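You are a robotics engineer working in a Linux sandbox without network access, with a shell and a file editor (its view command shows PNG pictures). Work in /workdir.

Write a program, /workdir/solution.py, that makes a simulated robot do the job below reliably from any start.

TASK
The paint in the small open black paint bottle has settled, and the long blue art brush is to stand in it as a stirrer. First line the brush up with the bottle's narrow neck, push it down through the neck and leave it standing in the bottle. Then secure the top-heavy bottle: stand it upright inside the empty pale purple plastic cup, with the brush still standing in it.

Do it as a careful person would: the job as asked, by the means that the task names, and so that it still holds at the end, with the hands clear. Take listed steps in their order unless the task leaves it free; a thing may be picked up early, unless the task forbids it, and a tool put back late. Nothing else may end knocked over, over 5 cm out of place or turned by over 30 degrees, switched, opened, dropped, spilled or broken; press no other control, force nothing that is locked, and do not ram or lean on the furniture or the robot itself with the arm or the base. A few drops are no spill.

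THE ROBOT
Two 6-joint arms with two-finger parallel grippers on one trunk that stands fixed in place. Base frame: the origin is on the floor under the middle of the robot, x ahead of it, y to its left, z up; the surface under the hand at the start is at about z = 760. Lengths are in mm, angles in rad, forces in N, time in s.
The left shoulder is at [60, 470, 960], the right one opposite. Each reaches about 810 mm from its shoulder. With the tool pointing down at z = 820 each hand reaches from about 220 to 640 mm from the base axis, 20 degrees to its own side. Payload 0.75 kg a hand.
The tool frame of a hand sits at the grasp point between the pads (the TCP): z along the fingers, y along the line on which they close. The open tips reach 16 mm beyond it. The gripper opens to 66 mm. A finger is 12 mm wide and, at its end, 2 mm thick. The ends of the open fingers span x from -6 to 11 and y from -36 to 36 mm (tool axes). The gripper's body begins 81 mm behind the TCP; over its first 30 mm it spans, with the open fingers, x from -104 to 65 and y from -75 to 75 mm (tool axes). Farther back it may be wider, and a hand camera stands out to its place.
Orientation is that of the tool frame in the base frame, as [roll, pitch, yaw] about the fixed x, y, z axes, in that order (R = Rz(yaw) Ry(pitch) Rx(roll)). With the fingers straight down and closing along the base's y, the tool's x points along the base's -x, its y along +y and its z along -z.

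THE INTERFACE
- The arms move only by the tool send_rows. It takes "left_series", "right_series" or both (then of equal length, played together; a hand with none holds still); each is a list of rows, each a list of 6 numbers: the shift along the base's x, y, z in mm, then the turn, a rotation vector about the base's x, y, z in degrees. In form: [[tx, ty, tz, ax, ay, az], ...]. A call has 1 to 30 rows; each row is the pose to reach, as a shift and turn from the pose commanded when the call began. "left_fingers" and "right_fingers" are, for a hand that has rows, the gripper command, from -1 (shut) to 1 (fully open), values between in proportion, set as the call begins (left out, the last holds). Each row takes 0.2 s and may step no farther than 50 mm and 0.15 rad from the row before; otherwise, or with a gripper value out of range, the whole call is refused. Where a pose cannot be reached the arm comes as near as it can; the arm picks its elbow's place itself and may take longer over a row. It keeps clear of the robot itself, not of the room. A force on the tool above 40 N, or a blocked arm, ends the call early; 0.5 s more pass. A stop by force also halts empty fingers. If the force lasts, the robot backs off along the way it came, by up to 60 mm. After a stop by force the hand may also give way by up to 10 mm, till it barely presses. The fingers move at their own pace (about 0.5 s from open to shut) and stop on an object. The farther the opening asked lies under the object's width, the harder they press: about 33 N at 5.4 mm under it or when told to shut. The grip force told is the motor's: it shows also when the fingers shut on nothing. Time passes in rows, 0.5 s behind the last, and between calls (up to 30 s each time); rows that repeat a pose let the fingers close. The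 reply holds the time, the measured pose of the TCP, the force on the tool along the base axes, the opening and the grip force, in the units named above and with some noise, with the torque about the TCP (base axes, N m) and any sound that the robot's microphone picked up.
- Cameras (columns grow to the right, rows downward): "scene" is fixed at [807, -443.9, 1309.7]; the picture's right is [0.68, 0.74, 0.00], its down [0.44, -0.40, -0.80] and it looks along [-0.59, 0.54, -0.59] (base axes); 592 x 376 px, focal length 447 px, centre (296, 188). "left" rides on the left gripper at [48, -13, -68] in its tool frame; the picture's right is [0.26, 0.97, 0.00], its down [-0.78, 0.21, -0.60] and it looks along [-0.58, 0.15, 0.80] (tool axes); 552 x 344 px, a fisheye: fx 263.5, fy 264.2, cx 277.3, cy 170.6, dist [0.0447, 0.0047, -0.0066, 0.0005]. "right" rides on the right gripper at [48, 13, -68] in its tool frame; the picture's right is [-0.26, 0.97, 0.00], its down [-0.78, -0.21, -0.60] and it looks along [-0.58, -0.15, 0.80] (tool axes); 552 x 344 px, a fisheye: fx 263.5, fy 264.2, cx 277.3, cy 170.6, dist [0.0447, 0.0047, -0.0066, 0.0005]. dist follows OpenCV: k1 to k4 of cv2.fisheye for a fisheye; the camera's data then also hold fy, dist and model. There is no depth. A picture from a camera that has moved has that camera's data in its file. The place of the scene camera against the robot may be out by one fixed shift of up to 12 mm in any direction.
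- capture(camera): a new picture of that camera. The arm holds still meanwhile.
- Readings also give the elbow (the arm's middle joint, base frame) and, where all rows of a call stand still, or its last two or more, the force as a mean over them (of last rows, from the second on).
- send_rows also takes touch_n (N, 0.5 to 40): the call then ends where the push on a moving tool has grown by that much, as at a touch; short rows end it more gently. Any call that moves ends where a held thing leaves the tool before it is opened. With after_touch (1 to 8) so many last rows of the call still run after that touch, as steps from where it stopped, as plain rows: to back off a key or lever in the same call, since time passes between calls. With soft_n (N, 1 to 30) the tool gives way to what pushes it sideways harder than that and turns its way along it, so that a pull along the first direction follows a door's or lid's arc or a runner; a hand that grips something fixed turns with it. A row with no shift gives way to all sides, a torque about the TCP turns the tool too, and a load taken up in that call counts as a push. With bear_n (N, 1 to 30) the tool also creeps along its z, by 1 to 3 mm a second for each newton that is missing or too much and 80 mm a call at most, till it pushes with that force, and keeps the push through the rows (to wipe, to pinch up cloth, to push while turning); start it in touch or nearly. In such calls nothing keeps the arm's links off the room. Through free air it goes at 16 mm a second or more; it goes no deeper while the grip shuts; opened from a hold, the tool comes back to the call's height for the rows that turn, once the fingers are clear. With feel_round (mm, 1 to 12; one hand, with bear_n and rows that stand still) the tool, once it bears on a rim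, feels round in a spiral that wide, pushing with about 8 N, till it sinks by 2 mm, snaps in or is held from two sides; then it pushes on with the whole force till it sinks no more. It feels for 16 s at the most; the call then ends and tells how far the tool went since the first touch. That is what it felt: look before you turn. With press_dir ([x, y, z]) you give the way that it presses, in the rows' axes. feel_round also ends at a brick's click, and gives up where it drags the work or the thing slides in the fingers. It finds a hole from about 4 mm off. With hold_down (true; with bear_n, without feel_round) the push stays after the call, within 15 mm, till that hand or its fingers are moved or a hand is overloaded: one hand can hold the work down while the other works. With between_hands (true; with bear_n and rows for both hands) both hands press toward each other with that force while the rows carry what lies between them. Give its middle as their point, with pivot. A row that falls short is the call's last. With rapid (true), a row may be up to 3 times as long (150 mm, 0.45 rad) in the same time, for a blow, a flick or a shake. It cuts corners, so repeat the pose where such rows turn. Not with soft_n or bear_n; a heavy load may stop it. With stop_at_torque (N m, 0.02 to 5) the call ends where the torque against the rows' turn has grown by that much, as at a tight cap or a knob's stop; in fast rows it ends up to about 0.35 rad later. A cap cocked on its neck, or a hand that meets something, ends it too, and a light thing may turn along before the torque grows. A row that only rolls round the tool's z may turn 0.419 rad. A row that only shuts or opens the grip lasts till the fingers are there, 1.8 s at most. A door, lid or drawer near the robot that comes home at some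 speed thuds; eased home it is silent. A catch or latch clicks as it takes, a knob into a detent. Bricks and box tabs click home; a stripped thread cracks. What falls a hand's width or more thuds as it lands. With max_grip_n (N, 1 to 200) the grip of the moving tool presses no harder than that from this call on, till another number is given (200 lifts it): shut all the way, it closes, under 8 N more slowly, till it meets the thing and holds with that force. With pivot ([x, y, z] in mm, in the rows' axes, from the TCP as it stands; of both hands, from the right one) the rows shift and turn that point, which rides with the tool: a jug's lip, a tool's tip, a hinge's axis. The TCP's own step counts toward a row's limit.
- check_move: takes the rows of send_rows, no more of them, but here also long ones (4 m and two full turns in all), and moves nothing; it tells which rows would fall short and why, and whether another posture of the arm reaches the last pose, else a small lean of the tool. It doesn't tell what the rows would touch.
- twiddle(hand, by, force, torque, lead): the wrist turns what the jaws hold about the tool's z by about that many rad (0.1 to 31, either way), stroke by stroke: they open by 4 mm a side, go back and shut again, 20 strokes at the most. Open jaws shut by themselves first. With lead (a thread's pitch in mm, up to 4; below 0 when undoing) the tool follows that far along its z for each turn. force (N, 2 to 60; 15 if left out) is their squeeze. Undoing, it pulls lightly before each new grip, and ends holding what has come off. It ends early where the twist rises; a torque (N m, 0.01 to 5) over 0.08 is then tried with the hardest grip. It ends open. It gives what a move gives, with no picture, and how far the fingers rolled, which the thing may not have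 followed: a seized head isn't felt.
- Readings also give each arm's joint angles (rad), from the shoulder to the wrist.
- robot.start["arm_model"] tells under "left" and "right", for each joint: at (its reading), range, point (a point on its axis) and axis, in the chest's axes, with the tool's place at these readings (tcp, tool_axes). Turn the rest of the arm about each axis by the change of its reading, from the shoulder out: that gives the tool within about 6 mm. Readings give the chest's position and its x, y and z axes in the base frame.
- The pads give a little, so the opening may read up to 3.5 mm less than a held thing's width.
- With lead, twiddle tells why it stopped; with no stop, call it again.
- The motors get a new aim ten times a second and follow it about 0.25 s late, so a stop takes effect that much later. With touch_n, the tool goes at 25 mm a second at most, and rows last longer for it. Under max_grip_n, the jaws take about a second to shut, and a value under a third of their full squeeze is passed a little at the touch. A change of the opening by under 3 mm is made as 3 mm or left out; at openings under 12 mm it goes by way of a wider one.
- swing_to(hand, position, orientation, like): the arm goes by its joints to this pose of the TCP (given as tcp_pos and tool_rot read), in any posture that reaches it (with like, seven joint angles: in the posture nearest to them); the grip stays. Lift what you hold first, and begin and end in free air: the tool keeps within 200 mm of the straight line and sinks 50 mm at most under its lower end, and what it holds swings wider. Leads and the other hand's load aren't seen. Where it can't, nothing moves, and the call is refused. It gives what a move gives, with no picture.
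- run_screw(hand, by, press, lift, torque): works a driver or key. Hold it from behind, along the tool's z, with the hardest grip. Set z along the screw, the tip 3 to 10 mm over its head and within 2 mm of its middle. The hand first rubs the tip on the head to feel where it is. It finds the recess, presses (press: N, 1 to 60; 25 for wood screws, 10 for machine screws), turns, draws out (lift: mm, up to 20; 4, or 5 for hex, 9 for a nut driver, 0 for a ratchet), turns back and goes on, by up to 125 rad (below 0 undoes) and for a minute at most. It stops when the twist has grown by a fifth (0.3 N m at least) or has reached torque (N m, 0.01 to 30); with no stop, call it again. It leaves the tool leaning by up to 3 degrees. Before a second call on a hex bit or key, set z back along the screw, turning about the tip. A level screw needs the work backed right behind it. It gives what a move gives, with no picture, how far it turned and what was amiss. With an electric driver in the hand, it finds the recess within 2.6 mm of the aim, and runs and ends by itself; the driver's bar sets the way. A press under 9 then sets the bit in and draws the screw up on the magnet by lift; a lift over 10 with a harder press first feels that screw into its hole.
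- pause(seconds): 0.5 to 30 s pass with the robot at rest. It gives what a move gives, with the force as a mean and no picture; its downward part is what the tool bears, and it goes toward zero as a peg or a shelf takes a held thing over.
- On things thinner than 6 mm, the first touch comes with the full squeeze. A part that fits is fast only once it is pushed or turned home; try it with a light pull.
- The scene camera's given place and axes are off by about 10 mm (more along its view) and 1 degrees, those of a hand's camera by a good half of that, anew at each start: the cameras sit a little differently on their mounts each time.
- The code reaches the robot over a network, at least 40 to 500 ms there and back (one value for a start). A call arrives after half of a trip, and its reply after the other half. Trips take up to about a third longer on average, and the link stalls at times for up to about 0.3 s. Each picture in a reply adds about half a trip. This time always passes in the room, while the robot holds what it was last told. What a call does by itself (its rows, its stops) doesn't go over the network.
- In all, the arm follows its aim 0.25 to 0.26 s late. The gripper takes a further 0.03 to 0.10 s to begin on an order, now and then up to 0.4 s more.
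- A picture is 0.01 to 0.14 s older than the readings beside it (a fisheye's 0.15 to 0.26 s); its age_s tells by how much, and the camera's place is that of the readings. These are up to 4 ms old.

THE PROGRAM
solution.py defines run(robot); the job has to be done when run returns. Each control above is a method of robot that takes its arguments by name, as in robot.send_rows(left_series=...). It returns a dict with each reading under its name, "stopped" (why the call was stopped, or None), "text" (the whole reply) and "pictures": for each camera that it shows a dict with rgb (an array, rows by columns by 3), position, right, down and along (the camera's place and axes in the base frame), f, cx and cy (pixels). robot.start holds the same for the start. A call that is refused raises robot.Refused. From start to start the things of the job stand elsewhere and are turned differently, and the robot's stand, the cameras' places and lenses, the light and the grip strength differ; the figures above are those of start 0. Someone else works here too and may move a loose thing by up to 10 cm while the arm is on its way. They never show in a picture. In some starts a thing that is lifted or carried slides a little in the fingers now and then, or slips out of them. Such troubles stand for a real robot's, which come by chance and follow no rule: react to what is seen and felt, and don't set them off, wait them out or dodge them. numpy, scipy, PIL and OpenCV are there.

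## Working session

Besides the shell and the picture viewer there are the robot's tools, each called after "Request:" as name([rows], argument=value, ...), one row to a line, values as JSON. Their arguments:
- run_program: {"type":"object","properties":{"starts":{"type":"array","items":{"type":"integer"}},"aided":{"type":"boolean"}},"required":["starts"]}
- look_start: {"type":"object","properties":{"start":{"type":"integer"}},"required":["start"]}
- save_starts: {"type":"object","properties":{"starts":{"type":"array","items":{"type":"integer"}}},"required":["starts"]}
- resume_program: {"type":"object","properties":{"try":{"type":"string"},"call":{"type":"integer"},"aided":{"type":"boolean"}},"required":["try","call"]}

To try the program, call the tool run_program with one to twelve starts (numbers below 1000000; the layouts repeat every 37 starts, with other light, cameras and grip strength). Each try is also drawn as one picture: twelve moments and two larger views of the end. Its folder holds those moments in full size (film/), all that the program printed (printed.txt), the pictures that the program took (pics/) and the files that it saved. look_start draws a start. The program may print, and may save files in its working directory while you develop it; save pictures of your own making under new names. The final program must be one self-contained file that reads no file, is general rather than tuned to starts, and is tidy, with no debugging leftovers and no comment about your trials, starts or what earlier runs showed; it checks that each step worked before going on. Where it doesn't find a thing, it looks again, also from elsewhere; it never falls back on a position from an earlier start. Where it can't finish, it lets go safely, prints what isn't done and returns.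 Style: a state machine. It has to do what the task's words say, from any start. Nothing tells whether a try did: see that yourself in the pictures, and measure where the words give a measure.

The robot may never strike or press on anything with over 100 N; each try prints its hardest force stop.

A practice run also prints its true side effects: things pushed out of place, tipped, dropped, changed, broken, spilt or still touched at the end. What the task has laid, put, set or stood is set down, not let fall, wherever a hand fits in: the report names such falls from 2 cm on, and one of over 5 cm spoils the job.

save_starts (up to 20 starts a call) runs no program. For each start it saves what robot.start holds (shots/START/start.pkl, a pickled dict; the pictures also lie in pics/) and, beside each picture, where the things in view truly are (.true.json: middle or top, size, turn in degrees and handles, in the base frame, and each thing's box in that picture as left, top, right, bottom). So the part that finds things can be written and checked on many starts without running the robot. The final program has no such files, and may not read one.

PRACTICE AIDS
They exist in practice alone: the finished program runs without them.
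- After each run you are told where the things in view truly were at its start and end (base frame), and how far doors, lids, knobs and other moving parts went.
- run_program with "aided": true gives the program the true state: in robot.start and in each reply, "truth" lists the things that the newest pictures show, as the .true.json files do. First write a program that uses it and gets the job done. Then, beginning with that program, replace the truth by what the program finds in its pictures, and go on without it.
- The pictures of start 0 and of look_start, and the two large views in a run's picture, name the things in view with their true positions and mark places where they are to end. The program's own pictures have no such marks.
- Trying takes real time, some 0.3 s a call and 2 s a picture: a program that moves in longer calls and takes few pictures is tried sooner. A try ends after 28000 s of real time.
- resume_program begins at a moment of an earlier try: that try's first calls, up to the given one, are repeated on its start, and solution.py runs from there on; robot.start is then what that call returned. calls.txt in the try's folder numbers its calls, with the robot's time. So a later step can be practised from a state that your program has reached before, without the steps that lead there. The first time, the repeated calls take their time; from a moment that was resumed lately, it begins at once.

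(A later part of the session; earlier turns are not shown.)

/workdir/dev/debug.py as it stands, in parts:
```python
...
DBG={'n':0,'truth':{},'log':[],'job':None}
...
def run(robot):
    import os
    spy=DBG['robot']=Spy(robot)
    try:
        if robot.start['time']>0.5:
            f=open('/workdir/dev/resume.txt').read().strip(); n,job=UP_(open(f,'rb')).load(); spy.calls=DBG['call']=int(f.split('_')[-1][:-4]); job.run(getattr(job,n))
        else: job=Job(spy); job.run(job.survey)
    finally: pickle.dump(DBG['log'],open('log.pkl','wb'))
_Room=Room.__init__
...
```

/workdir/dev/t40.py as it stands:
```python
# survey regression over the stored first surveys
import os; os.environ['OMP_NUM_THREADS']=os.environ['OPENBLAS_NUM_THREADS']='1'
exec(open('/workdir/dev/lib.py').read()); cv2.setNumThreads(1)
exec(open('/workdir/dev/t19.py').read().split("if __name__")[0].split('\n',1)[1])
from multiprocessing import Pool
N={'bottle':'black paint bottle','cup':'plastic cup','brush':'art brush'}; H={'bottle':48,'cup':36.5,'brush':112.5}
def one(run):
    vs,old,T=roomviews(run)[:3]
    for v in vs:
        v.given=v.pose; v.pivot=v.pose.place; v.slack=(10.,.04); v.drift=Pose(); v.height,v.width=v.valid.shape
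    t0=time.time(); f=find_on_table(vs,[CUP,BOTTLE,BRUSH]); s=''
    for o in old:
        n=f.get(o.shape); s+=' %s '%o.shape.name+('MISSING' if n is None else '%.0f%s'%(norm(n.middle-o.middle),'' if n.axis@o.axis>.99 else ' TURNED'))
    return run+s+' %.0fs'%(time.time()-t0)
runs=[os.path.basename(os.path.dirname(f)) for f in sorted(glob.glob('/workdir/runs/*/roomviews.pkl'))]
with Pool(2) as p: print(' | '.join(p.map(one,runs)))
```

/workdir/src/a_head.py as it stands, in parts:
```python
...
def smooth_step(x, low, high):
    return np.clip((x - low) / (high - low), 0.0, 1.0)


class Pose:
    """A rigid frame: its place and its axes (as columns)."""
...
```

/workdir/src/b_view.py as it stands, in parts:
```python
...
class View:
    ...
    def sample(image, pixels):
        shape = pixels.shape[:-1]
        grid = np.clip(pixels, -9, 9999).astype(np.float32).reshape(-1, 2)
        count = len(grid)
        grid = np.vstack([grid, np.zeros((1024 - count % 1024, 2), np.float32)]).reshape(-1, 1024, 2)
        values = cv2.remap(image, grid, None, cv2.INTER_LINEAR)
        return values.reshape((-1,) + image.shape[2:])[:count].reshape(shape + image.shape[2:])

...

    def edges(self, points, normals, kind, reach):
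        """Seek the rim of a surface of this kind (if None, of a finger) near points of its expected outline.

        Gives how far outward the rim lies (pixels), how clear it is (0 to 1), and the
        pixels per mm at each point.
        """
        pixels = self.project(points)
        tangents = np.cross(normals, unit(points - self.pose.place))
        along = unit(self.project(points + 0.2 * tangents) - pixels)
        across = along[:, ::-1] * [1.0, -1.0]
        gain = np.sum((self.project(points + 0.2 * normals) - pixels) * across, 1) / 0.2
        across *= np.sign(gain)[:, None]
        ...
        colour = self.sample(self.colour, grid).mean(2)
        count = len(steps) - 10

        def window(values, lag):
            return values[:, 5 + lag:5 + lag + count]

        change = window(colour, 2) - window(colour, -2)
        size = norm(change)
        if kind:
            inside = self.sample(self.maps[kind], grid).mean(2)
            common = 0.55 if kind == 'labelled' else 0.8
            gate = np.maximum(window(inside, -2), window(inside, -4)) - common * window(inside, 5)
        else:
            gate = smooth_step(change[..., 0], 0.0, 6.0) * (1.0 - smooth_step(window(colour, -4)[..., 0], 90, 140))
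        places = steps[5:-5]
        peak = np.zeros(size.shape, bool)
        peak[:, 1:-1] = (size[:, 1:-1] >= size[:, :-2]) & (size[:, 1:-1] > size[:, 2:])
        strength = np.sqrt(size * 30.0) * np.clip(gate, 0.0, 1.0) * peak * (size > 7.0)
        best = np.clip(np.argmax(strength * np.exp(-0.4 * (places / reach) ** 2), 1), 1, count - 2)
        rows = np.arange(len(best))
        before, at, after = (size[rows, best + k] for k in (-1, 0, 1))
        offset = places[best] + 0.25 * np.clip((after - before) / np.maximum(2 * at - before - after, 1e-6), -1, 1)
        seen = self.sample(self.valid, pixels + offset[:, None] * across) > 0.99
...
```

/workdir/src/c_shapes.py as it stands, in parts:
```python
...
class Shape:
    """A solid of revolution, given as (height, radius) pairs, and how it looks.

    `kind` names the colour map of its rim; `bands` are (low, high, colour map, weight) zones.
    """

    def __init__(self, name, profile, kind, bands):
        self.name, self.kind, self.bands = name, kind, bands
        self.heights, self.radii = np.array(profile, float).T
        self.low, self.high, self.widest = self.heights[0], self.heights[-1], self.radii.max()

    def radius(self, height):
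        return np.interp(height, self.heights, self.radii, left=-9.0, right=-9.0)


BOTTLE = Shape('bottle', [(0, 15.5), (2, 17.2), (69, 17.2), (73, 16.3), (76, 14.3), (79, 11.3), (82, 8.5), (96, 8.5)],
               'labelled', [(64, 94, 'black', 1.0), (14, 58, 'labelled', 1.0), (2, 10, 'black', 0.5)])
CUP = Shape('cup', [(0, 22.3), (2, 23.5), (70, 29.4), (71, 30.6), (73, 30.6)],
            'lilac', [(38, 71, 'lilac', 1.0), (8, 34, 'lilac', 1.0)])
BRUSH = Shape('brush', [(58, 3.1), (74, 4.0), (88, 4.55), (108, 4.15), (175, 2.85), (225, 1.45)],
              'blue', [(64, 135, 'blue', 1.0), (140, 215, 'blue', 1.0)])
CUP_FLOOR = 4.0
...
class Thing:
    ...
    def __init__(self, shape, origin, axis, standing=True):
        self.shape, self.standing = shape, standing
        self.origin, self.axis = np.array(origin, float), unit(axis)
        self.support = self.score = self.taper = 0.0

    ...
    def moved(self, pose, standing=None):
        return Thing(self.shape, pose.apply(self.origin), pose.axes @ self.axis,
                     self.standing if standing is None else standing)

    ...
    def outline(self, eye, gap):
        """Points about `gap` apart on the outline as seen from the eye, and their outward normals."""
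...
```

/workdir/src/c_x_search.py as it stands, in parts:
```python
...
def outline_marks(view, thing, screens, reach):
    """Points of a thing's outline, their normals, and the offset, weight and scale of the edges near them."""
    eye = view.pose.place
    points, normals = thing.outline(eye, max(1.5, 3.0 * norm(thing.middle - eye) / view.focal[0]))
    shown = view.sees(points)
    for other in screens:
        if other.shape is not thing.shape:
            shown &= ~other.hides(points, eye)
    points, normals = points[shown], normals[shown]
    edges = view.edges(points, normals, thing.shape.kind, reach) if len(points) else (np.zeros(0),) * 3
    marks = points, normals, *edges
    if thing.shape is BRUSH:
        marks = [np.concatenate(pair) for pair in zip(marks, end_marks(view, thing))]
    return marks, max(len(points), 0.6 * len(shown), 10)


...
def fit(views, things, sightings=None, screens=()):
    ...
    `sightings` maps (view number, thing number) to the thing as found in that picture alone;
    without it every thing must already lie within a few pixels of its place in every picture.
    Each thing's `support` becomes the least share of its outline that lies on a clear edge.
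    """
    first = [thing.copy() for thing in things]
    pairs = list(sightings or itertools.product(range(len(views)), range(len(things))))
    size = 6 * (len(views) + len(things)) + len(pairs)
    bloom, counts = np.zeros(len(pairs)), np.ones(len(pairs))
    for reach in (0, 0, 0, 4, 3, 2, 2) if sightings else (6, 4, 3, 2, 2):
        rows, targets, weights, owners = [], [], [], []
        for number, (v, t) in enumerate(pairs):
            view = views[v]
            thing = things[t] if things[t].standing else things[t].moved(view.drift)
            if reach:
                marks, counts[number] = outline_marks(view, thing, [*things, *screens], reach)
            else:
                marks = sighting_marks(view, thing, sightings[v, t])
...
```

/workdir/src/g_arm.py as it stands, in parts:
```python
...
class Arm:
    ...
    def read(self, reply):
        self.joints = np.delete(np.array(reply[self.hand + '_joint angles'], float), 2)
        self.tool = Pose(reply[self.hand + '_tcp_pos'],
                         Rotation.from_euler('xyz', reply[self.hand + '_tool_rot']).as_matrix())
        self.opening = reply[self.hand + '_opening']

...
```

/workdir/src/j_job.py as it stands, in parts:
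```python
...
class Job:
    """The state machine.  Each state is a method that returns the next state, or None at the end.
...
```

View /workdir/dev/g.png

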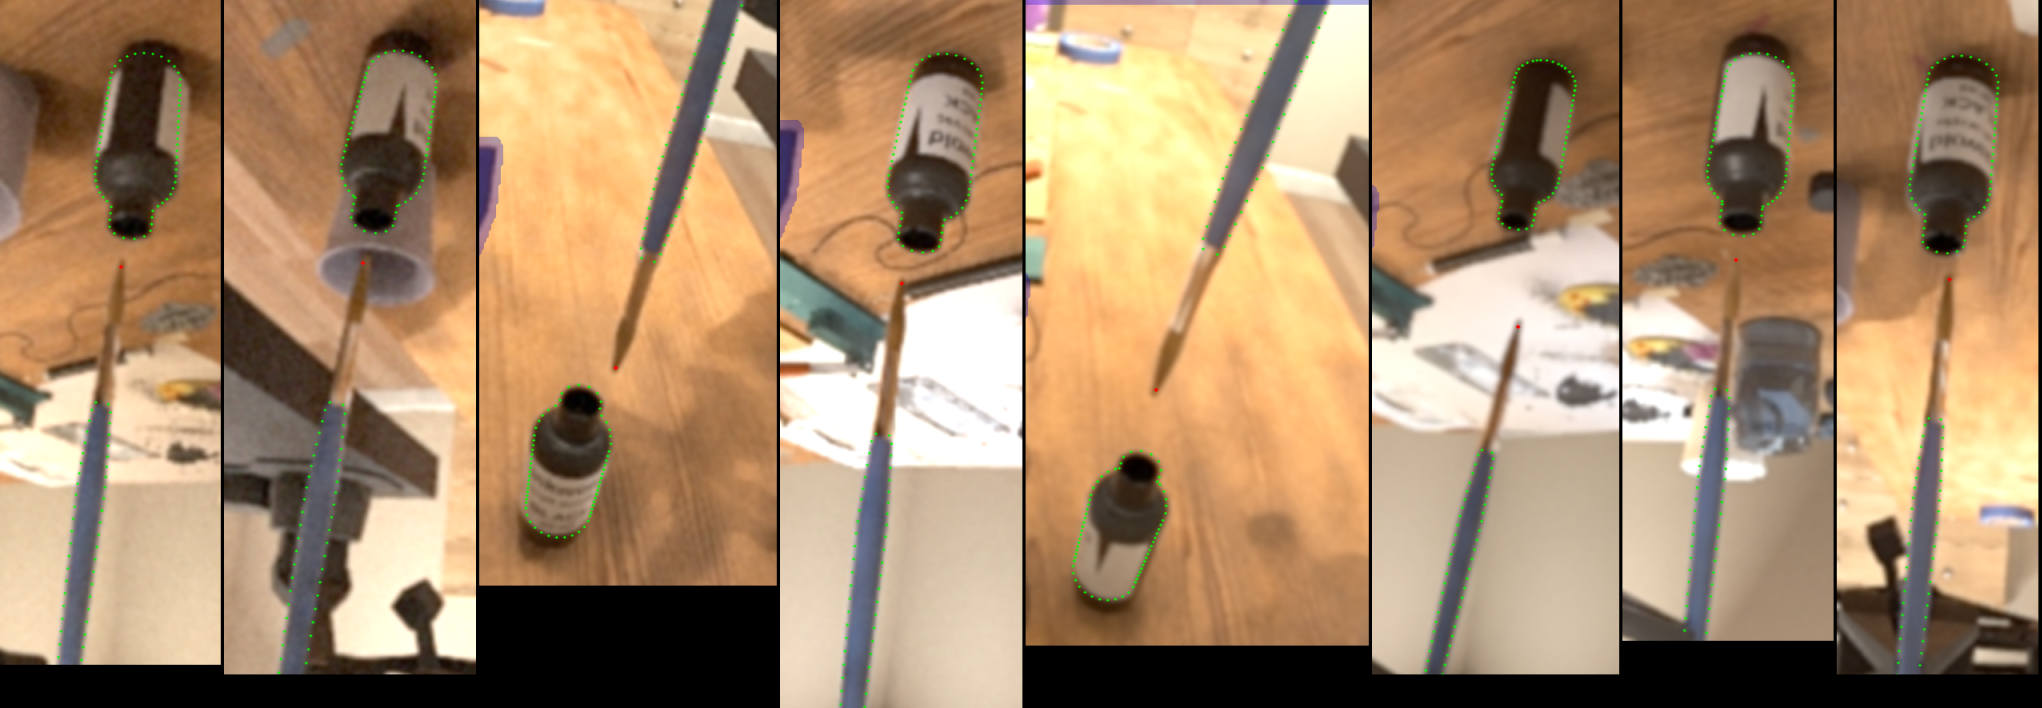

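```bash
cd /workdir && python - <<'P'
def sub(f,a,b,n=1):
    s=open(f).read(); assert s.count(a)==n,(f,a,s.count(a)); open(f,'w').write(s.replace(a,b))
f='src/b_view.py'
sub(f,'''    def edges(self, points, normals, kind, reach):
        """Seek the rim of a surface of this kind (if None, of a finger) near points of its expected outline.

        Gives how far outward''','''    def edges(self, points, normals, kinds, reach):
        """Seek a rim near points of its expected outline.  `kinds` names each one's colour map (None: a finger).

        Gives how far outward''')
sub(f,'''        if kind:
            inside = self.sample(self.maps[kind], grid).mean(2)
            common = 0.55 if kind == 'labelled' else 0.8
            gate = np.maximum(window(inside, -2), window(inside, -4)) - common * window(inside, 5)
        else:
            gate = smooth_step(change[..., 0], 0.0, 6.0) * (1.0 - smooth_step(window(colour, -4)[..., 0], 90, 140))
''','''        if kinds is None:
            gate = smooth_step(change[..., 0], 0.0, 6.0) * (1.0 - smooth_step(window(colour, -4)[..., 0], 90, 140))
        else:
            inside = sum((kinds == kind)[:, None] * self.sample(self.maps[kind], grid).mean(2) for kind in set(kinds))
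            common = 0.55 if kinds[0] in ('black', 'labelled') else 0.8
            gate = np.maximum(window(inside, -2), window(inside, -4)) - common * window(inside, 5)
''')
f='src/c_shapes.py'
sub(f,'''    `kind` names the colour map of its rim; `bands` are (low, high, colour map, weight) zones.
''','''    `bands` are its zones, as (low, high, colour map, weight).
''')
sub(f,'''    def __init__(self, name, profile, kind, bands):
        self.name, self.kind, self.bands = name, kind, bands
''','''    def __init__(self, name, profile, bands):
        self.name, self.bands = name, bands
''')
sub(f,'''left=-9.0, right=-9.0)
''','''left=-9.0, right=-9.0)

    def kinds(self, heights):
        """The name of the colour map that fits each height."""
        low, high, kinds, _ = map(np.array, zip(*self.bands))
        return kinds[np.argmin(np.maximum(low - heights[:, None], heights[:, None] - high), 1)]
''')
sub(f,"'labelled', [(64","[(64"); sub(f,"'lilac', [(38","[(38"); sub(f,"'blue', [(64","[(64")
sub('src/c_x_search.py','''    edges = view.edges(points, normals, thing.shape.kind, reach) if''','''    kinds = thing.shape.kinds((points - thing.origin) @ thing.axis)
    edges = view.edges(points, normals, kinds, reach) if''')
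P
sed -i "s#exec(open('/workdir/dev/lib.py').read()); cv2.setNumThreads(1)#exec(open('/workdir/dev/st.py').read()); cv2.setNumThreads(1)#; /t19.py/d" dev/t40.py; (time python dev/t35.py) 2>&1 | cut -c1-190 | grep -v -E "^.{11} [0-9]+ [a-z/]+( in)? \[ ?[0-3]\."; python dev/t40.py
```

```text
bottle/brush 71 xy,z,tilt,sup mean [1.94 0.46 0.14 0.81 0.84] sd [1.03 1.25 1.61] max [5.08 3.24 3.88]
bottle/brush in 33 xy,z,tilt,sup mean [ 0.9  -2.14  0.21  0.81  0.89] sd [0.34 3.56 1.73] max [ 1.61 18.83  6.55]
cup/bottle 48 xy,z,tilt,sup mean [ 1.75 -0.51  0.19  0.86  0.71] sd [1.35 0.98 1.25] max [6.42 3.48 4.68]
cup/brush in 26 xy,z,tilt,sup mean [ 1.27 -4.46  0.84  0.83  0.78] sd [0.74 3.48 1.85] max [ 3.47 13.91  4.94]
/024_start8 29 cup/bottle [ 5.87 -1.42  2.82  0.44  0.7 ] 
025_start15 3 bottle/brush [ 5.08  2.78 -2.71  0.63  0.68] 
025_start19 4 bottle/brush [4.46 3.1  3.88 0.71 0.62] 
/025_start7 12 cup/bottle [6.42 1.94 4.68 0.62 0.76] 
/025_start7 13 cup/bottle [ 5.05  3.48 -3.61  0.59  0.69] 

real	2m52.563s
user	4m50.860s
sys	0m3.845s
022_start0 cup 2 bottle 2 brush 1 5s | 022_start10 cup 4 bottle 4 brush 2 4s | 022_start14 cup 5 bottle 4 brush 5 3s | 022_start20 cup 3 bottle 3 brush 1 4s | 022_start21 cup 11 bottle 8 brush 7 3s | 022_start30 cup 3 bottle 3 brush 0 5s | 023_start0 cup 2 bottle 2 brush 3 4s | 023_start14 cup 5 bottle 4 brush 5 3s | 023_start16 cup 2 bottle 2 brush 1 5s | 023_start26 cup 6 bottle 6 brush 7 4s | 024_start1 cup 0 bottle 1 brush 0 5s | 024_start11 cup 0 bottle 1 brush 0 4s | 024_start4 cup 1 bottle 1 brush 1 3s | 024_start6 cup 1 bottle 1 brush 0 3s | 024_start8 cup 0 bottle 1 brush 1 5s | 024_start9 cup 1 bottle 2 brush 1 4s | 025_start13 cup 0 bottle 0 brush 1 3s | 025_start15 cup 3 bottle 3 brush 1 4s | 025_start17 cup 1 bottle 2 brush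 1 4s | 025_start18 cup 3 bottle 3 brush 3 4s | 025_start19 cup 4 bottle 3 brush 3 3s | 025_start2 cup 1 bottle 2 brush 2 4s | 025_start4 cup 1 bottle 2 brush 2 3s | 025_start7 cup 2 bottle 2 brush 2 4s
```

```bash
cd /workdir && sed -i 's/if sightings else (6, 4, 3, 2, 2):/if sightings else (7, 6, 5, 3, 2, 2):/; s/for reach in (0, 0, 0, 4, 3, 2, 2) if/for reach in (0, 0, 0, 5, 4, 3, 2, 2) if/' src/c_x_search.py && (time python dev/t35.py) 2>&1 | cut -c1-190 | grep -v -E "^.{11} [0-9]+ [a-z/]+( in)? \[ ?[0-3]\.";  python dev/t31.py '02[345]*' 2.5 .012 0 | tail -1
```

```text
bottle/brush 71 xy,z,tilt,sup mean [1.96 0.46 0.13 0.81 0.84] sd [1.05 1.26 1.61] max [5.52 3.39 3.87]
bottle/brush in 33 xy,z,tilt,sup mean [ 0.89 -2.21  0.22  0.82  0.89] sd [0.34 3.57 1.71] max [ 1.59 18.71  6.53]
cup/bottle 48 xy,z,tilt,sup mean [ 1.77 -0.48  0.16  0.86  0.71] sd [1.35 0.96 1.24] max [6.52 3.24 4.72]
cup/brush in 26 xy,z,tilt,sup mean [ 1.19 -4.62  0.79  0.84  0.78] sd [0.59 3.85 1.79] max [ 2.26 14.82  4.92]
/024_start8 29 cup/bottle [ 5.83 -1.44  2.8   0.4   0.7 ] 
025_start13 14 cup/brush in [  1.4  -14.82   2.67   0.88   0.74] 
025_start15 3 bottle/brush [ 5.52  2.74 -2.81  0.64  0.68] 
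025_start19 4 bottle/brush [4.46 3.11 3.87 0.7  0.63] 
/025_start7 12 cup/bottle [6.52 1.91 4.72 0.67 0.75] 
/025_start7 13 cup/bottle [ 4.93  3.24 -3.67  0.57  0.69] 

real	2m56.590s
user	5m14.827s
sys	0m5.418s
mean [ 4.61  4.29  3.57 -2.15 -0.47] sd [3.15 2.65 2.94 2.95 3.99] max [13.95 10.71 14.69 13.43 15.26]
```

```bash
cd /workdir && sed -i 's/if sightings else (7, 6, 5, 3, 2, 2):/if sightings else (6, 4, 3, 2, 2):/; s/for reach in (0, 0, 0, 5, 4, 3, 2, 2) if/for reach in (0, 0, 0, 4, 3, 2, 2) if/' src/c_x_search.py && python - <<'P'
s=open('/workdir/dev/debug.py').read()
a="spy.calls=DBG['call']=int(f.split('_')[-1][:-4]); job.run(getattr(job,n))"
assert a in s
s=s.replace(a,"spy.calls=DBG['call']=int(f.split('_')[-1][:-4])\n            if os.path.exists('/workdir/dev/hook.py'): exec(open('/workdir/dev/hook.py').read(),globals(),dict(job=job))\n            job.run(getattr(job,n))")
open('/workdir/dev/debug.py','w').write(s)
P
grep "^==" runs/025_start18/debug.txt | tr '\n' ' '; cat > dev/hook.py <<'P'
DBG['job']=job
job.bottle=job.bottle.moved(Pose([-30,-65,0]))
DBG['once']={}
def _lift(s,f=Job.lift_bottle):
    if 'a' not in DBG['once']: DBG['once']['a']=1; s.bottle=s.bottle.moved(Pose([20,-60,0]))
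    elif 'b' not in DBG['once']: DBG['once']['b']=1; s.cup=s.cup.moved(Pose([30,-70,0]))
    return f(s)
_lift.__name__='lift_bottle'; Job.lift_bottle=_lift
P
c=$(grep "^== line_up" runs/025_start18/debug.txt | head -1 | awk '{print $4}'); echo /workdir/runs/025_start18/state_$c.pkl | tee dev/resume.txt; ./mk d
```

```text
== survey call None t 0.0 == pick_brush call 31 t 33.2 == line_up call 53 t 64.9 == push_down call 75 t 92.1 == check_brush call 100 t 125.3 == lift_bottle call 104 t 128.9 == carry_bottle call 121 t 148.8 == lower_bottle call 142 t 177.6 == check_end call 159 t 202.3 == finish call 163 t 205.4 /workdir/runs/025_start18/state_53.pkl
1973 solution.py
```

```bash
cd /workdir && ls && cat dev/hook.py && cat dev/resume.txt && wc -l src/*.py && cat mk && cat dev/debug.py
```

```text
__pycache__
bak
dev
mk
pics
runs
shots
solution.py
src
start0
DBG['job']=job
job.bottle=job.bottle.moved(Pose([-30,-65,0]))
DBG['once']={}
def _lift(s,f=Job.lift_bottle):
    if 'a' not in DBG['once']: DBG['once']['a']=1; s.bottle=s.bottle.moved(Pose([20,-60,0]))
    elif 'b' not in DBG['once']: DBG['once']['b']=1; s.cup=s.cup.moved(Pose([30,-70,0]))
    return f(s)
_lift.__name__='lift_bottle'; Job.lift_bottle=_lift
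/workdir/runs/025_start18/state_53.pkl
   91 src/a_head.py
  141 src/b_view.py
  112 src/c_shapes.py
  267 src/c_x_search.py
   66 src/d_fingers.py
  118 src/e_kinematics.py
   68 src/f_room.py
  172 src/g_arm.py
  143 src/h_eyes.py
  253 src/i_plans.py
  439 src/j_job.py
 1870 total
#!/bin/bash
cd /workdir
if [ "$1" = d ]; then cat src/*.py dev/debug.py > solution.py; else cat src/*.py > solution.py; fi
python -m py_compile solution.py && wc -l solution.py


# ======== debug
import pickle, time, traceback
np.set_printoptions(linewidth=200,suppress=True,precision=1)
DBG={'n':0,'truth':{},'log':[],'job':None}
def dlog(*a):
    with open('debug.txt','a') as f: print(*a,file=f)
def canvas(v,k=2): return cv2.resize((255*np.clip(v.colour[:,:,::-1]/255.,0,1)**0.7).astype(np.uint8),None,fx=k,fy=k,interpolation=cv2.INTER_CUBIC)
class Spy:
    def __init__(s,r): s.r=r; s.start=r.start; s.Refused=r.Refused; s.calls=0; s.note(r.start)
    def note(s,r):
        for t in r.get('truth') or []: DBG['truth'][t['name']]=t
        if 'time' in r: DBG['time']=r['time']
    def __getattr__(s,name):
        def call(**kw):
            r=getattr(s.r,name)(**kw); s.calls+=1; s.note(r); DBG['call']=s.calls
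            if name=='capture' and DBG.get('savepics'): cv2.imwrite(f'p{s.calls}.png',r['pictures'][kw['camera']]['rgb'][:,:,::-1])
            if name=='capture': DBG['pic']=(s.calls,kw['camera'],{k:v for k,v in r['pictures'][kw['camera']].items() if k!='rgb'})
            else:
                extra=[l for l in r['text'].split('\n') if not l.startswith(('time','left_','right_','chest','stops so far','left joints','right joints'))]
                if extra: dlog('   TEXT',s.calls,extra)
                f=max(norm(np.array(r[h+'_force'])) for h in HANDS)
                if f>32: dlog('   FORCE',s.calls,round(f))
            return r
        return call
_look=Eyes.look
def look(s,c):
    v=_look(s,c); v.pic=DBG['pic']; return v
Eyes.look=look
def vinfo(v): return dict(pic=v.pic,pivot=v.pivot,slack=v.slack,given=(v.given.place,v.given.axes),pose=(v.pose.place,v.pose.axes),tool=v.tool and (v.tool.place,v.tool.axes),opening=v.opening,wood=v.wood,drift=(v.drift.place,v.drift.axes))
def tinfo(t): return t and (t.shape.name,t.origin,t.axis,t.standing,t.support)
_measure=measure
def measure(views,base,other=None,hidden=WHOLE,spread=45.):
    rec=dict(base=tinfo(base),other=tinfo(other),hidden=hidden,spread=spread,out=None,truth=dict(DBG['truth']))
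    try:
        out=_measure(views,base,other,hidden,spread); rec['out']=[tinfo(t) for t in out]
        s=' '.join(f'{t.shape.name} {t.origin} sup {t.support:.2f}' for t in out)
        if other: s+=f' offset {out[1].origin-out[0].origin} tilt {np.degrees(out[1].axis[:2])}'
        else: v=views[0]; e=v.pose@v.given.inverse(); s+=f' hand err {e.apply(v.pivot)-v.pivot} {np.degrees(turn_vector(e.axes))}'
        dlog(f"  M{len(DBG['log'])}",[v.pic[0] for v in views],s)
        if other and DBG['truth']:
            N={'bottle':'black paint bottle','cup':'plastic cup','brush':'art brush'}; H={'bottle':48,'cup':36.5,'brush':112.5}
            a,b=(DBG['truth'].get(N[t.shape.name]) for t in out)
            if a and b: dlog('      true centre diff',np.subtract(b['centre'],a['centre']),'measured',out[1].at(H[other.shape.name])-out[0].at(H[base.shape.name]),'tilts',a.get('tilt'),b.get('tilt'))
        return out
    except Setback as e:
        dlog(f"  M{len(DBG['log'])}",[v.pic[0] for v in views],'FAILED',e); raise
    finally:
        rec['views']=[vinfo(v) for v in views]; DBG['log'].append(rec)
def trace(cls,name,fmt):
    f=getattr(cls,name)
    def g(s,*a,**k):
        t0=time.process_time(); r=f(s,*a,**k); m=fmt(s,a,r)
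        if m is not None: dlog(f"  [{DBG.get('call')}] {name}",m,f'({time.process_time()-t0:.1f}s)' if time.process_time()-t0>1 else '')
        return r
    setattr(cls,name,g)
trace(Arm,'move',lambda s,a,r:f'{s.hand[0]} to {a[0].place} err {s.tool.place-a[0].place}')
trace(Arm,'swing',lambda s,a,r:f'{s.hand[0]} {np.round(a[0]*100).astype(int)} at {s.tool.place} err {s.tool.place-tool_pose(s.hand,a[0]).place}')
trace(Arm,'set_fingers',lambda s,a,r:f'{s.hand[0]} {a[0]} -> {s.opening}')
trace(Job,'ease_down',lambda s,a,r:f'{a[0]} -> {np.array(r)}')
import sys, os
def top(): return sys._getframe(3).f_code.co_name!='bottle_shift'
trace(Planner,'brush_pick',lambda s,a,r:f'{r[0]:.0f} {r[1]} {np.round(r[2] or 0,2).tolist()}' if top() else None)
trace(Planner,'bottle_carry',lambda s,a,r:f'{r[0]:.0f} {r[1]} {np.round([x or 0 for x in r[2:5]],2).tolist()}' if top() else None)
trace(Planner,'bottle_shift',lambda s,a,r:f'{r[0]:.0f} {r[1]}')
trace(Arm,'touch_down',lambda s,a,r:f'{r and round(r,1)}')
trace(Planner,'viewpoints',lambda s,a,r:f'{r is not None}')
trace(Eyes,'calibrate',lambda s,a,r:f'{a[0].mount.place-a[0].nominal_mount.place}')
for _n in [n for n in vars(Job) if n in ('survey','pick_brush','line_up','push_down','check_brush','lift_bottle','lower_bottle','check_end','recover','shift_bottle','carry_bottle','put_bottle_back','push_brush_back','lay_brush_down','finish')]:
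    def _w(f,n):
        def g(s):
            dlog(f"== {n} call {DBG.get('call')} t {DBG.get('time')}")
            with open(f"state_{DBG.get('call') or 0}.pkl",'wb') as fh: PK(fh).dump((n,s))
            try: r=f(s)
            except Exception as e: dlog('!!',type(e).__name__,e); raise
            if n=='survey': dlog('  ',[(t.shape.name,t.origin.round().tolist()[:2],round(float(t.support),2)) for t in (s.bottle,s.cup,s.brush) if t]); np.save('room.npy',(s.planner.room.distance==0).sum(2))
            return None if os.path.exists('/workdir/dev/survey_only') else r
        g.__name__=n; return g
    setattr(Job,_n,_w(getattr(Job,_n),_n))
class PK(pickle.Pickler):
    def persistent_id(s,o):
        if isinstance(o,Spy): return 'ROBOT'
        if isinstance(o,Shape): return o.name.upper()
        if isinstance(o,type) and globals().get(o.__name__) is o and o.__module__==Job.__module__: return o.__name__
class UP_(pickle.Unpickler):
    def persistent_load(s,k): return DBG['robot'] if k=='ROBOT' else globals()[k]
def run(robot):
    import os
    spy=DBG['robot']=Spy(robot)
    try:
        if robot.start['time']>0.5:
            f=open('/workdir/dev/resume.txt').read().strip(); n,job=UP_(open(f,'rb')).load(); spy.calls=DBG['call']=int(f.split('_')[-1][:-4])
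            if os.path.exists('/workdir/dev/hook.py'): exec(open('/workdir/dev/hook.py').read(),globals(),dict(job=job))
            job.run(getattr(job,n))
        else: job=Job(spy); job.run(job.survey)
    finally: pickle.dump(DBG['log'],open('log.pkl','wb'))
_Room=Room.__init__
def _room(s,views,things):
    things=list(things)
    if views: pickle.dump(([dict(colour=v.colour.astype(np.float16),valid=v.valid>0,pose=(v.pose.place,v.pose.axes),focal=v.focal,centre=v.centre,fisheye=v.fisheye) for v in views],[tinfo(t) for t in things],DBG['truth']),open('roomviews.pkl','wb'))
    _Room(s,views,things)
Room.__init__=_room
```

```bash
cd /workdir && cat src/j_job.py
```

```text
# ---------------------------------------------------------------- the job

LOOKOUTS = np.array([(340.0, 110.0, 1070.0), (310.0, 330.0, 1070.0)])
OTHER_LOOKOUTS = np.array([(420.0, 150.0, 1060.0), (300.0, 40.0, 1060.0), (450.0, 240.0, 1080.0), (280.0, 220.0, 1080.0)])
PARKING = np.array([300.0, 430.0, 1110.0])
MOST_SETBACKS, MOST_SHIFTS = 12, 3
AWKWARD = 160.0


class Job:
    """The state machine.  Each state is a method that returns the next state, or None at the end.

    A step that fails raises Setback, which leads to `recover` and from there to a new survey.
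    """

    def __init__(self, robot):
        self.robot = robot
        self.arms = {hand: Arm(robot, hand) for hand in HANDS}
        for hand, arm in self.arms.items():
            arm.partner = self.arms[OTHER[hand]]
        self.eyes, self.planner = Eyes(robot, self.arms), Planner()
        self.bottle = self.cup = self.brush = None
        self.holder = self.arms['right']
        self.observer = self.viewpoints = None
        self.target = self.taken_at = self.arm_error = self.shift_plan = None
        self.room_known = self.brush_stands = self.bottle_placed = self.done = False
        self.setbacks = self.setbacks_with_load = self.shifts = 0

    def run(self, state):
        while state:
            try:
                state = state()
            except (Setback, self.robot.Refused, ValueError) as trouble:
                print(f'{state.__name__}: {trouble}')
                self.setbacks += 1
                self.setbacks_with_load += 1
                for hand, arm in self.arms.items():
                    self.planner.shunned[hand].append(arm.joints)
                state = self.recover if self.setbacks <= MOST_SETBACKS + 5 else None
        if self.done:
            print('The brush stands in the bottle, and the bottle stands in the cup.')
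        elif self.brush_stands:
            print('Not done: the bottle was not seen to stand in the cup with the brush in it.')
        else:
            print('Not done: the brush does not stand in the bottle, and the bottle is not in the cup.')

    # ------------------------------------------------------------ getting about

    def holds(self, shape):
        return any(thing.shape is shape for thing in self.holder.load)

    def loose_things(self):
        return [thing for thing in (self.bottle, self.cup, self.brush) if thing and not self.holds(thing.shape)]

    def obstacles(self, arm):
        return np.vstack([thing_balls(self.loose_things()), arm.partner.balls() + [0.0, 0.0, 0.0, 10.0]])

    def travel(self, arm, goal):
        """Swing an arm to a posture, clear of everything known."""
        if np.abs(goal - arm.joints).max() > 0.05:
            route = self.planner.route(arm, goal, self.obstacles(arm))
            if route is None:
                raise Setback(f'the {arm.hand} arm finds no free way')
            for joints in route:
                arm.swing(joints)
            arm.rest()
        arm.haven = arm.tool

    def park(self, arm):
        self.travel(arm, looking_down(arm.hand, PARKING))

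    def look_over_table(self, arm):
        """Pictures from a free hand's lookouts, with some more of them after each setback."""
        places = [*LOOKOUTS, *self.planner.random.permutation(OTHER_LOOKOUTS)[:min(self.setbacks, 2)]]
        pairs = []
        for joints in (looking_down(arm.hand, place) for place in places):
            if ball_gaps(arm_balls(arm.hand, joints, WIDE_OPEN), self.obstacles(arm)).min() > 35.0:
                self.travel(arm, joints)
                pairs.append(self.eyes.look_past_fingers(arm))
        self.park(arm)
        if arm.blank is None:
            self.eyes.calibrate(arm, pairs)
        for wide, shut in pairs:
            wide.fill_from(shut)
        return [wide for wide, _ in pairs]

    # ------------------------------------------------------------ taking hold

    def close_in(self, hand, first, opening, thing, grip_of, distances):
        """Bring a hand to each distance before its grip on a thing, looking after each step."""
        arm = self.holder = self.arms[hand]
        self.park(arm.partner)
        arm.set_fingers(opening)
        self.travel(arm, first)
        approach = Approach(self.eyes, arm, thing, grip_of)
        approach.look(min(32.0 + 4.0 * self.setbacks, 50.0))
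        for distance in distances:
            arm.go(backed_off(approach.grip, distance), 12.0, 2.0 + 0.1 * distance)
            approach.look(20.0)
        self.setbacks_with_load = 0
        return approach

    def take_bottle(self, hand, azimuth, pitch, first):
        """Grip the standing bottle by its neck."""
        approach = self.close_in(hand, first, NECK_OPENING, self.bottle,
                                 lambda found: neck_grip(found.origin, azimuth, pitch), (45.0, 0.0))
        arm = self.holder
        for _ in range(3):
            if (np.abs((approach.grip.place - arm.tool.place) @ arm.tool.axes) < [2.0, 2.0, 4.0]).all():
                break
            arm.go(approach.grip, 6.0, 2.0)
            approach.look(20.0)
        bottle = approach.aim
        riders = [Thing(BRUSH, bottle.at(INNER_FLOOR), bottle.axis)] if self.brush_stands else []
        arm.grip([thing.moved(arm.tool.inverse()) for thing in (bottle, *riders)])
        self.taken_at, self.arm_error = arm.tool, bottle.origin - self.bottle.origin

    def stand_bottle(self, pose):
        """Lower the held bottle until it stands at a tool pose, and let it go."""
        arm = self.holder
        height = arm.touch_down(pose)
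        if height is None or height > 9.0:
            raise Setback('the bottle did not come to stand where it should')
        arm.let_go(NECK_OPENING)

    def worth_shifting(self, cost):
        """Whether a step of this cost is so awkward that the bottle had better be moved first."""
        if cost < AWKWARD or self.shifts >= MOST_SHIFTS:
            return False
        self.shift_plan = self.planner.bottle_shift(self.bottle, self.cup, None if self.brush_stands else self.brush)
        return self.shift_plan[0] < cost + 30.0

    # ------------------------------------------------------------ watching from the side

    def post_observer(self, observer, marks, screens, keep_out=np.zeros((0, 4))):
        """Choose two viewpoints from which a free hand sees the marks, and take it to the first."""
        observer.set_fingers(WIDE_OPEN)
        self.observer = observer
        self.viewpoints = self.planner.viewpoints(observer, marks, screens, np.vstack([self.obstacles(observer), keep_out]))
        if self.viewpoints is None:
            raise Setback('there is no place from which to watch')
        self.travel(observer, self.viewpoints[0])

    def watch_holder(self, marks, bystanders):
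        """Post the free hand to watch the holder, clear of its way down to the target."""
        arm = self.holder
        low = self.over_target(INNER_FLOOR)
        sweep = postures(arm.hand, [arm.tool, between(arm.tool, low, 0.5), low, backed_off(low, 70.0)])
        sweep = sweep[int(arm.joints[4] < 0.0)]
        holder = arm_balls(arm.hand, sweep[np.isfinite(sweep[:, 0])], WIDE_OPEN)
        column = thing_balls([thing.moved(pose) for thing in arm.load for pose in (arm.tool, low)])
        screens = np.vstack([holder[:, 2 * len(FINGER_BALLS):].reshape(-1, 4), thing_balls(bystanders)])
        self.post_observer(arm.partner, marks, screens, np.vstack([holder.reshape(-1, 4), column + [0.0, 0.0, 0.0, 20.0]]))

    def watch_standing(self, base, bystanders):
        """Unless a hand is watching already, post one to look at a thing with the brush standing in it."""
        if self.viewpoints is None:
            observer = self.arms['left' if base.origin[1] > 0.0 else 'right']
            self.post_observer(observer, base.at(np.arange(10.0, 200.0, 10.0)), thing_balls(bystanders))

    def two_views(self):
        """Pictures from both viewpoints of the observer."""
        first, then = self.eyes.look(self.observer.hand), self.holder.tool
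        self.viewpoints.reverse()
        self.travel(self.observer, self.viewpoints[0])
        if self.holder.load:
            first.drift = then @ self.holder.tool.inverse()
        return [first, self.eyes.look(self.observer.hand)]

    def observe(self, base):
        """Measure the held thing against the one it goes into, which becomes `target` in the holder's frame.

        Gives the offset between their feet and the held thing's tilt.
        """
        arm = self.holder
        held = arm.load[0].moved(arm.tool)
        below_fingers = -np.inf, (arm.tool.place - held.origin) @ held.axis - (22.0 if held.shape is BRUSH else 14.0)
        guess = held.moved(Pose(base.origin - self.target.origin))
        seen_base, seen = measure(self.two_views(), base, guess, below_fingers)
        if norm(flat(seen_base.origin - base.origin)) > 35.0:
            raise Setback(f'the {base.shape.name} has moved')
        fix = arm.tool.inverse() @ arm.tool.turned(turn_between(held.axis, seen.axis), arm.tool.place)
        arm.load = [thing.moved(fix) for thing in arm.load]
        offset = seen.origin - seen_base.origin
        self.target = base.moved(Pose(arm.tool.apply(arm.load[0].origin) - offset - base.origin))
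        return offset, norm(turn_between(seen.axis, UP))

    def see_brush_in(self, base, floor):
        """Check that the brush stands on a floor inside a thing and comes out at the height of the neck."""
        views = self.two_views()
        guess = Thing(BRUSH, base.at(floor), UP)
        seen_base, brush = measure(views, base, guess, (NECK_TOP + 6.0, np.inf))
        brush = brush.moved(Pose(base.origin - seen_base.origin))
        at_neck = brush.at((base.at(NECK_TOP) - brush.origin)[2] / brush.axis[2])
        if (norm(flat(at_neck - base.origin)) > 0.4 * base.shape.widest or brush.origin[2] > TABLE + 25.0
                or brush.axis[2] < 0.96):
            raise Setback(f'the brush does not stand in the {base.shape.name}')
        self.brush = brush
        return views, at_neck + seen_base.origin - base.origin

    def over_target(self, height):
        return upright(self.holder.tool, self.holder.load[0], self.target.at(height))

    def ease_down(self, height):
        """Lower the held thing to a height over the target, turning the wrist to keep its foot on the axis.

        Gives how far the foot is then beside that point and over it.
        """
        arm = self.holder
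        wrist, foot = arm.tool.apply([0.0, 0.0, -HAND_LENGTH]), arm.tool.apply(arm.load[0].origin)
        lever = np.cross(np.eye(3), foot - wrist).T[:2]
        goal = arm.tool.turned(np.linalg.pinv(lever) @ (self.target.origin - foot)[:2], wrist)
        arm.move(goal.shifted((self.target.at(height) - goal.apply(arm.load[0].origin))[2] * UP), 5.0)
        miss = arm.tool.apply(arm.load[0].origin) - self.target.at(height)
        return norm(flat(miss)), miss[2]

    # ------------------------------------------------------------ states: finding the things

    def survey(self):
        """Look over the table from several places, find the things, and choose the next step."""
        self.viewpoints, views = None, []
        for arm in self.arms.values():
            if not arm.load:
                if not self.holds(BOTTLE):
                    self.park(arm.partner)
                views += self.look_over_table(arm)
        views.append(self.eyes.look('scene'))
        wanted = [shape for shape in (CUP, BOTTLE, BRUSH)
                  if not self.holds(shape) and not (shape is BRUSH and self.brush_stands)]
        found = find_on_table(views, wanted)
        if CUP not in found:
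            raise Setback('the cup is not to be seen')
        self.cup = found[CUP]
        if self.holds(BOTTLE):
            return self.carry_bottle
        if self.bottle_placed and not (BOTTLE in found and 40.0 < norm(found[BOTTLE].origin - self.cup.origin) < 200.0):
            self.bottle = Thing(BOTTLE, self.cup.at(CUP_FLOOR), UP)
            self.brush = Thing(BRUSH, self.bottle.at(INNER_FLOOR), UP)
            return self.check_end
        if BOTTLE not in found:
            raise Setback('the bottle is not to be seen standing')
        self.bottle, self.bottle_placed = found[BOTTLE], False
        if self.holds(BRUSH):
            return self.line_up if self.setbacks_with_load < 3 else self.lay_brush_down
        if not self.room_known:
            if BRUSH not in found:
                raise Setback('the brush is not to be seen')
            self.planner.room, self.room_known = Room(views, found.values()), True
        self.brush = found.get(BRUSH, Thing(BRUSH, self.bottle.at(INNER_FLOOR), UP))
        return self.pick_brush if BRUSH in found else self.check_brush

    def shift_bottle(self):
        """Stand the bottle a little way off, where the rest of the job is within reach."""
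        self.shifts += 1
        _, place, (_, hand, azimuth, pitch, end, first) = self.shift_plan
        self.take_bottle(hand, azimuth, pitch, first)
        arm = self.holder
        arm.go(arm.tool.shifted(LOW_CARRY * UP), 6.0, 3.0)
        pose = upright(arm.tool, arm.load[0], place + self.arm_error, end)
        arm.go(pose.shifted(LOW_CARRY * UP), 8.0)
        self.taken_at = pose
        self.stand_bottle(pose)
        self.bottle = Thing(BOTTLE, place, UP)
        return self.survey

    # ------------------------------------------------------------ states: the brush goes into the bottle

    def pick_brush(self):
        grips = self.planner.brush_grips(self.brush, thing_balls([self.bottle, self.cup]))
        cost, hand, grip, first = self.planner.brush_pick(grips, self.brush, self.bottle, self.cup)
        if self.worth_shifting(cost):
            return self.shift_bottle
        if not np.isfinite(cost):
            raise Setback('no hand can take the brush to the bottle')
        approach = self.close_in(hand, first, BRUSH_OPENING, self.brush,
                                 lambda found: brush_grip(found, *grip), (50.0, 22.0))
        arm = self.holder
        if arm.touch_down(approach.grip) is None:
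            raise Setback('the fingers did not reach the table')
        arm.set_fingers(16.0)
        arm.move(arm.tool.shifted(-(3.0 + 10.0 * abs(grip[3])) * UP))
        held = approach.aim.moved(approach.grip.inverse())
        held.origin += np.array([PAD_X, 0.0, TIP_Z - BRUSH_LYING]) - held.at(grip[0])
        arm.grip([held])
        self.taken_at = arm.tool
        arm.go(arm.tool.shifted(130.0 * UP), 15.0, 20.0)
        return self.line_up

    def line_up(self):
        """Hold the brush upright with its tip just over the middle of the neck."""
        arm = self.holder
        cost, joints = self.planner.brush_hover(arm.hand, arm.tool, arm.load[0], self.bottle,
                                                thing_balls([self.bottle, self.cup]))
        if not np.isfinite(cost):
            raise Setback('with this grip the brush does not reach the bottle')
        self.park(arm.partner)
        self.travel(arm, joints[0])
        self.target = self.bottle
        arm.go(self.over_target(NECK_TOP + 40.0))
        self.watch_holder(self.bottle.at(np.r_[10:100:10, 150:260:12]), [self.cup])
        for _ in range(5):
            offset, tilt = self.observe(self.bottle)
            if norm(flat(offset)) < 4.0 and tilt < 0.04 and offset[2] < NECK_TOP + 26.0:
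                return self.push_down
            if offset[2] < NECK_TOP + 10.0:
                arm.go(arm.tool.shifted((NECK_TOP + 20.0 - offset[2]) * UP), 10.0)
            arm.go(self.over_target(NECK_TOP + 16.0), 10.0, 2.0)
        raise Setback('the brush does not settle over the neck')

    def push_down(self):
        """Push the brush through the neck and down to the floor of the bottle, and let it go."""
        arm = self.holder
        for height in (9.0, 7.0, 6.0, 5.5, 5.0):
            if self.ease_down(NECK_TOP + height)[0] < 1.2 and height < 8.0:
                break
        for height in (-3.0, -10.0, -18.0, -28.0):
            if self.ease_down(NECK_TOP + height)[1] > 6.0:
                raise Setback('the brush is held up at the neck')
        arm.rest()
        offset, _ = self.observe(self.bottle)
        if norm(flat(offset)) > 7.0 or offset[2] > NECK_TOP - 10.0:
            raise Setback('the brush is not in the neck')
        height = arm.touch_down(self.over_target(INNER_FLOOR))
        if height is not None and height > 12.0:
            raise Setback('the brush is held up on its way down')
        arm.let_go(WIDE_OPEN)
        self.brush = Thing(BRUSH, self.bottle.at(INNER_FLOOR), UP)
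        return self.check_brush

    def check_brush(self):
        self.brush_stands = False
        self.watch_standing(self.bottle, [self.cup])
        self.see_brush_in(self.bottle, INNER_FLOOR)
        self.brush_stands = True
        return self.lift_bottle

    # ------------------------------------------------------------ states: the bottle goes into the cup

    def lift_bottle(self):
        cost, hand, azimuth, pitch, _, first = self.planner.bottle_carry(
            self.bottle, self.cup.at(CUP_FLOOR), CUP_HOVER, [self.cup])
        if self.worth_shifting(cost):
            return self.shift_bottle
        if not np.isfinite(cost):
            raise Setback('no hand can take the bottle to the cup')
        self.take_bottle(hand, azimuth, pitch, first)
        return self.carry_bottle

    def carry_bottle(self):
        """Hold the bottle upright just over the middle of the cup."""
        arm = self.holder
        arm.go(arm.tool.shifted((self.taken_at.place[2] + CUP_HOVER - arm.tool.place[2]) * UP), 10.0)
        cost, end = self.planner.bottle_way(arm.hand, arm.joints, arm.load[0], self.cup.at(CUP_FLOOR), CUP_HOVER, [])
        if not np.isfinite(cost):
            raise Setback('with this grip the bottle does not reach the cup')
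        self.target = self.cup.moved(Pose(self.arm_error))
        arm.go(upright(arm.tool, arm.load[0], self.target.at(CUP_HOVER), end), 12.0)
        arm.haven = arm.tool
        self.watch_holder(self.cup.at(np.arange(10.0, 180.0, 10.0)), [])
        for _ in range(5):
            offset, tilt = self.observe(self.cup)
            if norm(flat(offset)) < 5.0 and tilt < 0.05:
                return self.lower_bottle
            arm.go(self.over_target(CUP.high + 14.0), 10.0, 2.0)
        raise Setback('the bottle does not settle over the cup')

    def lower_bottle(self):
        self.holder.go(self.over_target(CUP.high + 7.0), 6.0, 2.5)
        self.stand_bottle(self.over_target(CUP_FLOOR))
        self.bottle, self.bottle_placed = Thing(BOTTLE, self.cup.at(CUP_FLOOR), UP), True
        self.brush = Thing(BRUSH, self.bottle.at(INNER_FLOOR), UP)
        return self.check_end

    def check_end(self):
        """Check that the neck stands over the middle of the cup with the brush in it."""
        self.watch_standing(self.cup, [])
        views, at_neck = self.see_brush_in(self.cup, CUP_FLOOR + INNER_FLOOR)
        foot = flat(at_neck) + (TABLE + CUP_FLOOR) * UP
        if max(likeness(view, BOTTLE, foot[None], UP, (CUP.high, np.inf))[0] for view in views) < 0.35:
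            raise Setback('the bottle does not show in the cup')
        self.done = True
        return self.finish

    # ------------------------------------------------------------ states: setbacks and the end

    def recover(self):
        """Bring the hands back into free air, and start again from what is to be seen."""
        if self.brush_stands and self.holds(BRUSH) and not self.holds(BOTTLE):
            return self.push_brush_back
        for arm in self.arms.values():
            arm.withdraw()
        giving_up = self.done or self.setbacks > MOST_SETBACKS
        if self.holds(BOTTLE) and (giving_up or self.setbacks_with_load > 1 or not self.brush_stands):
            return self.put_bottle_back
        if giving_up:
            return self.lay_brush_down if self.holds(BRUSH) else self.finish
        return self.survey

    def push_brush_back(self):
        """The bottle has slipped and the fingers have shut on the brush: push it down again before letting go."""
        arm = self.holder
        arm.touch_down(arm.tool.shifted((self.taken_at.place - arm.tool.place)[2] * UP))
        arm.let_go(NECK_OPENING)
        return self.recover

    def put_bottle_back(self):
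        arm = self.holder
        self.park(arm.partner)
        arm.go(self.taken_at.shifted((arm.tool.place - self.taken_at.place)[2] * UP), 12.0)
        self.stand_bottle(self.taken_at)
        return self.recover

    def lay_brush_down(self):
        """Lay the brush down where it was taken, or as near there as the other things allow."""
        arm = self.holder
        shifts = [distance * heading(azimuth) for distance in (0.0, 30.0, 60.0) for azimuth in AZIMUTHS[::4]]
        poses = [self.taken_at.shifted(shift) for shift in shifts]
        obstacles = thing_balls(self.loose_things())
        costs, joints = self.planner.rate(arm.hand, [[pose.shifted(110.0 * UP), pose] for pose in poses], obstacles,
                                          BRUSH_OPENING)
        gaps = np.array([ball_gaps(thing_balls([self.brush.moved(Pose(shift))]), obstacles).min() for shift in shifts])
        best = np.argmin(costs + 0.5 * norm(np.array(shifts)) + 20.0 * np.maximum(20.0 - gaps, 0.0))
        if not np.isfinite(costs[best]):
            raise Setback('there is no room to lay the brush down')
        self.park(arm.partner)
        self.travel(arm, joints[best, 0])
        arm.touch_down(poses[best])
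        arm.let_go(BRUSH_OPENING)
        return self.recover

    def finish(self):
        for arm in (self.holder.partner, self.holder):
            self.park(arm)
        return None


def run(robot):
    job = Job(robot)
    job.run(job.survey)
```

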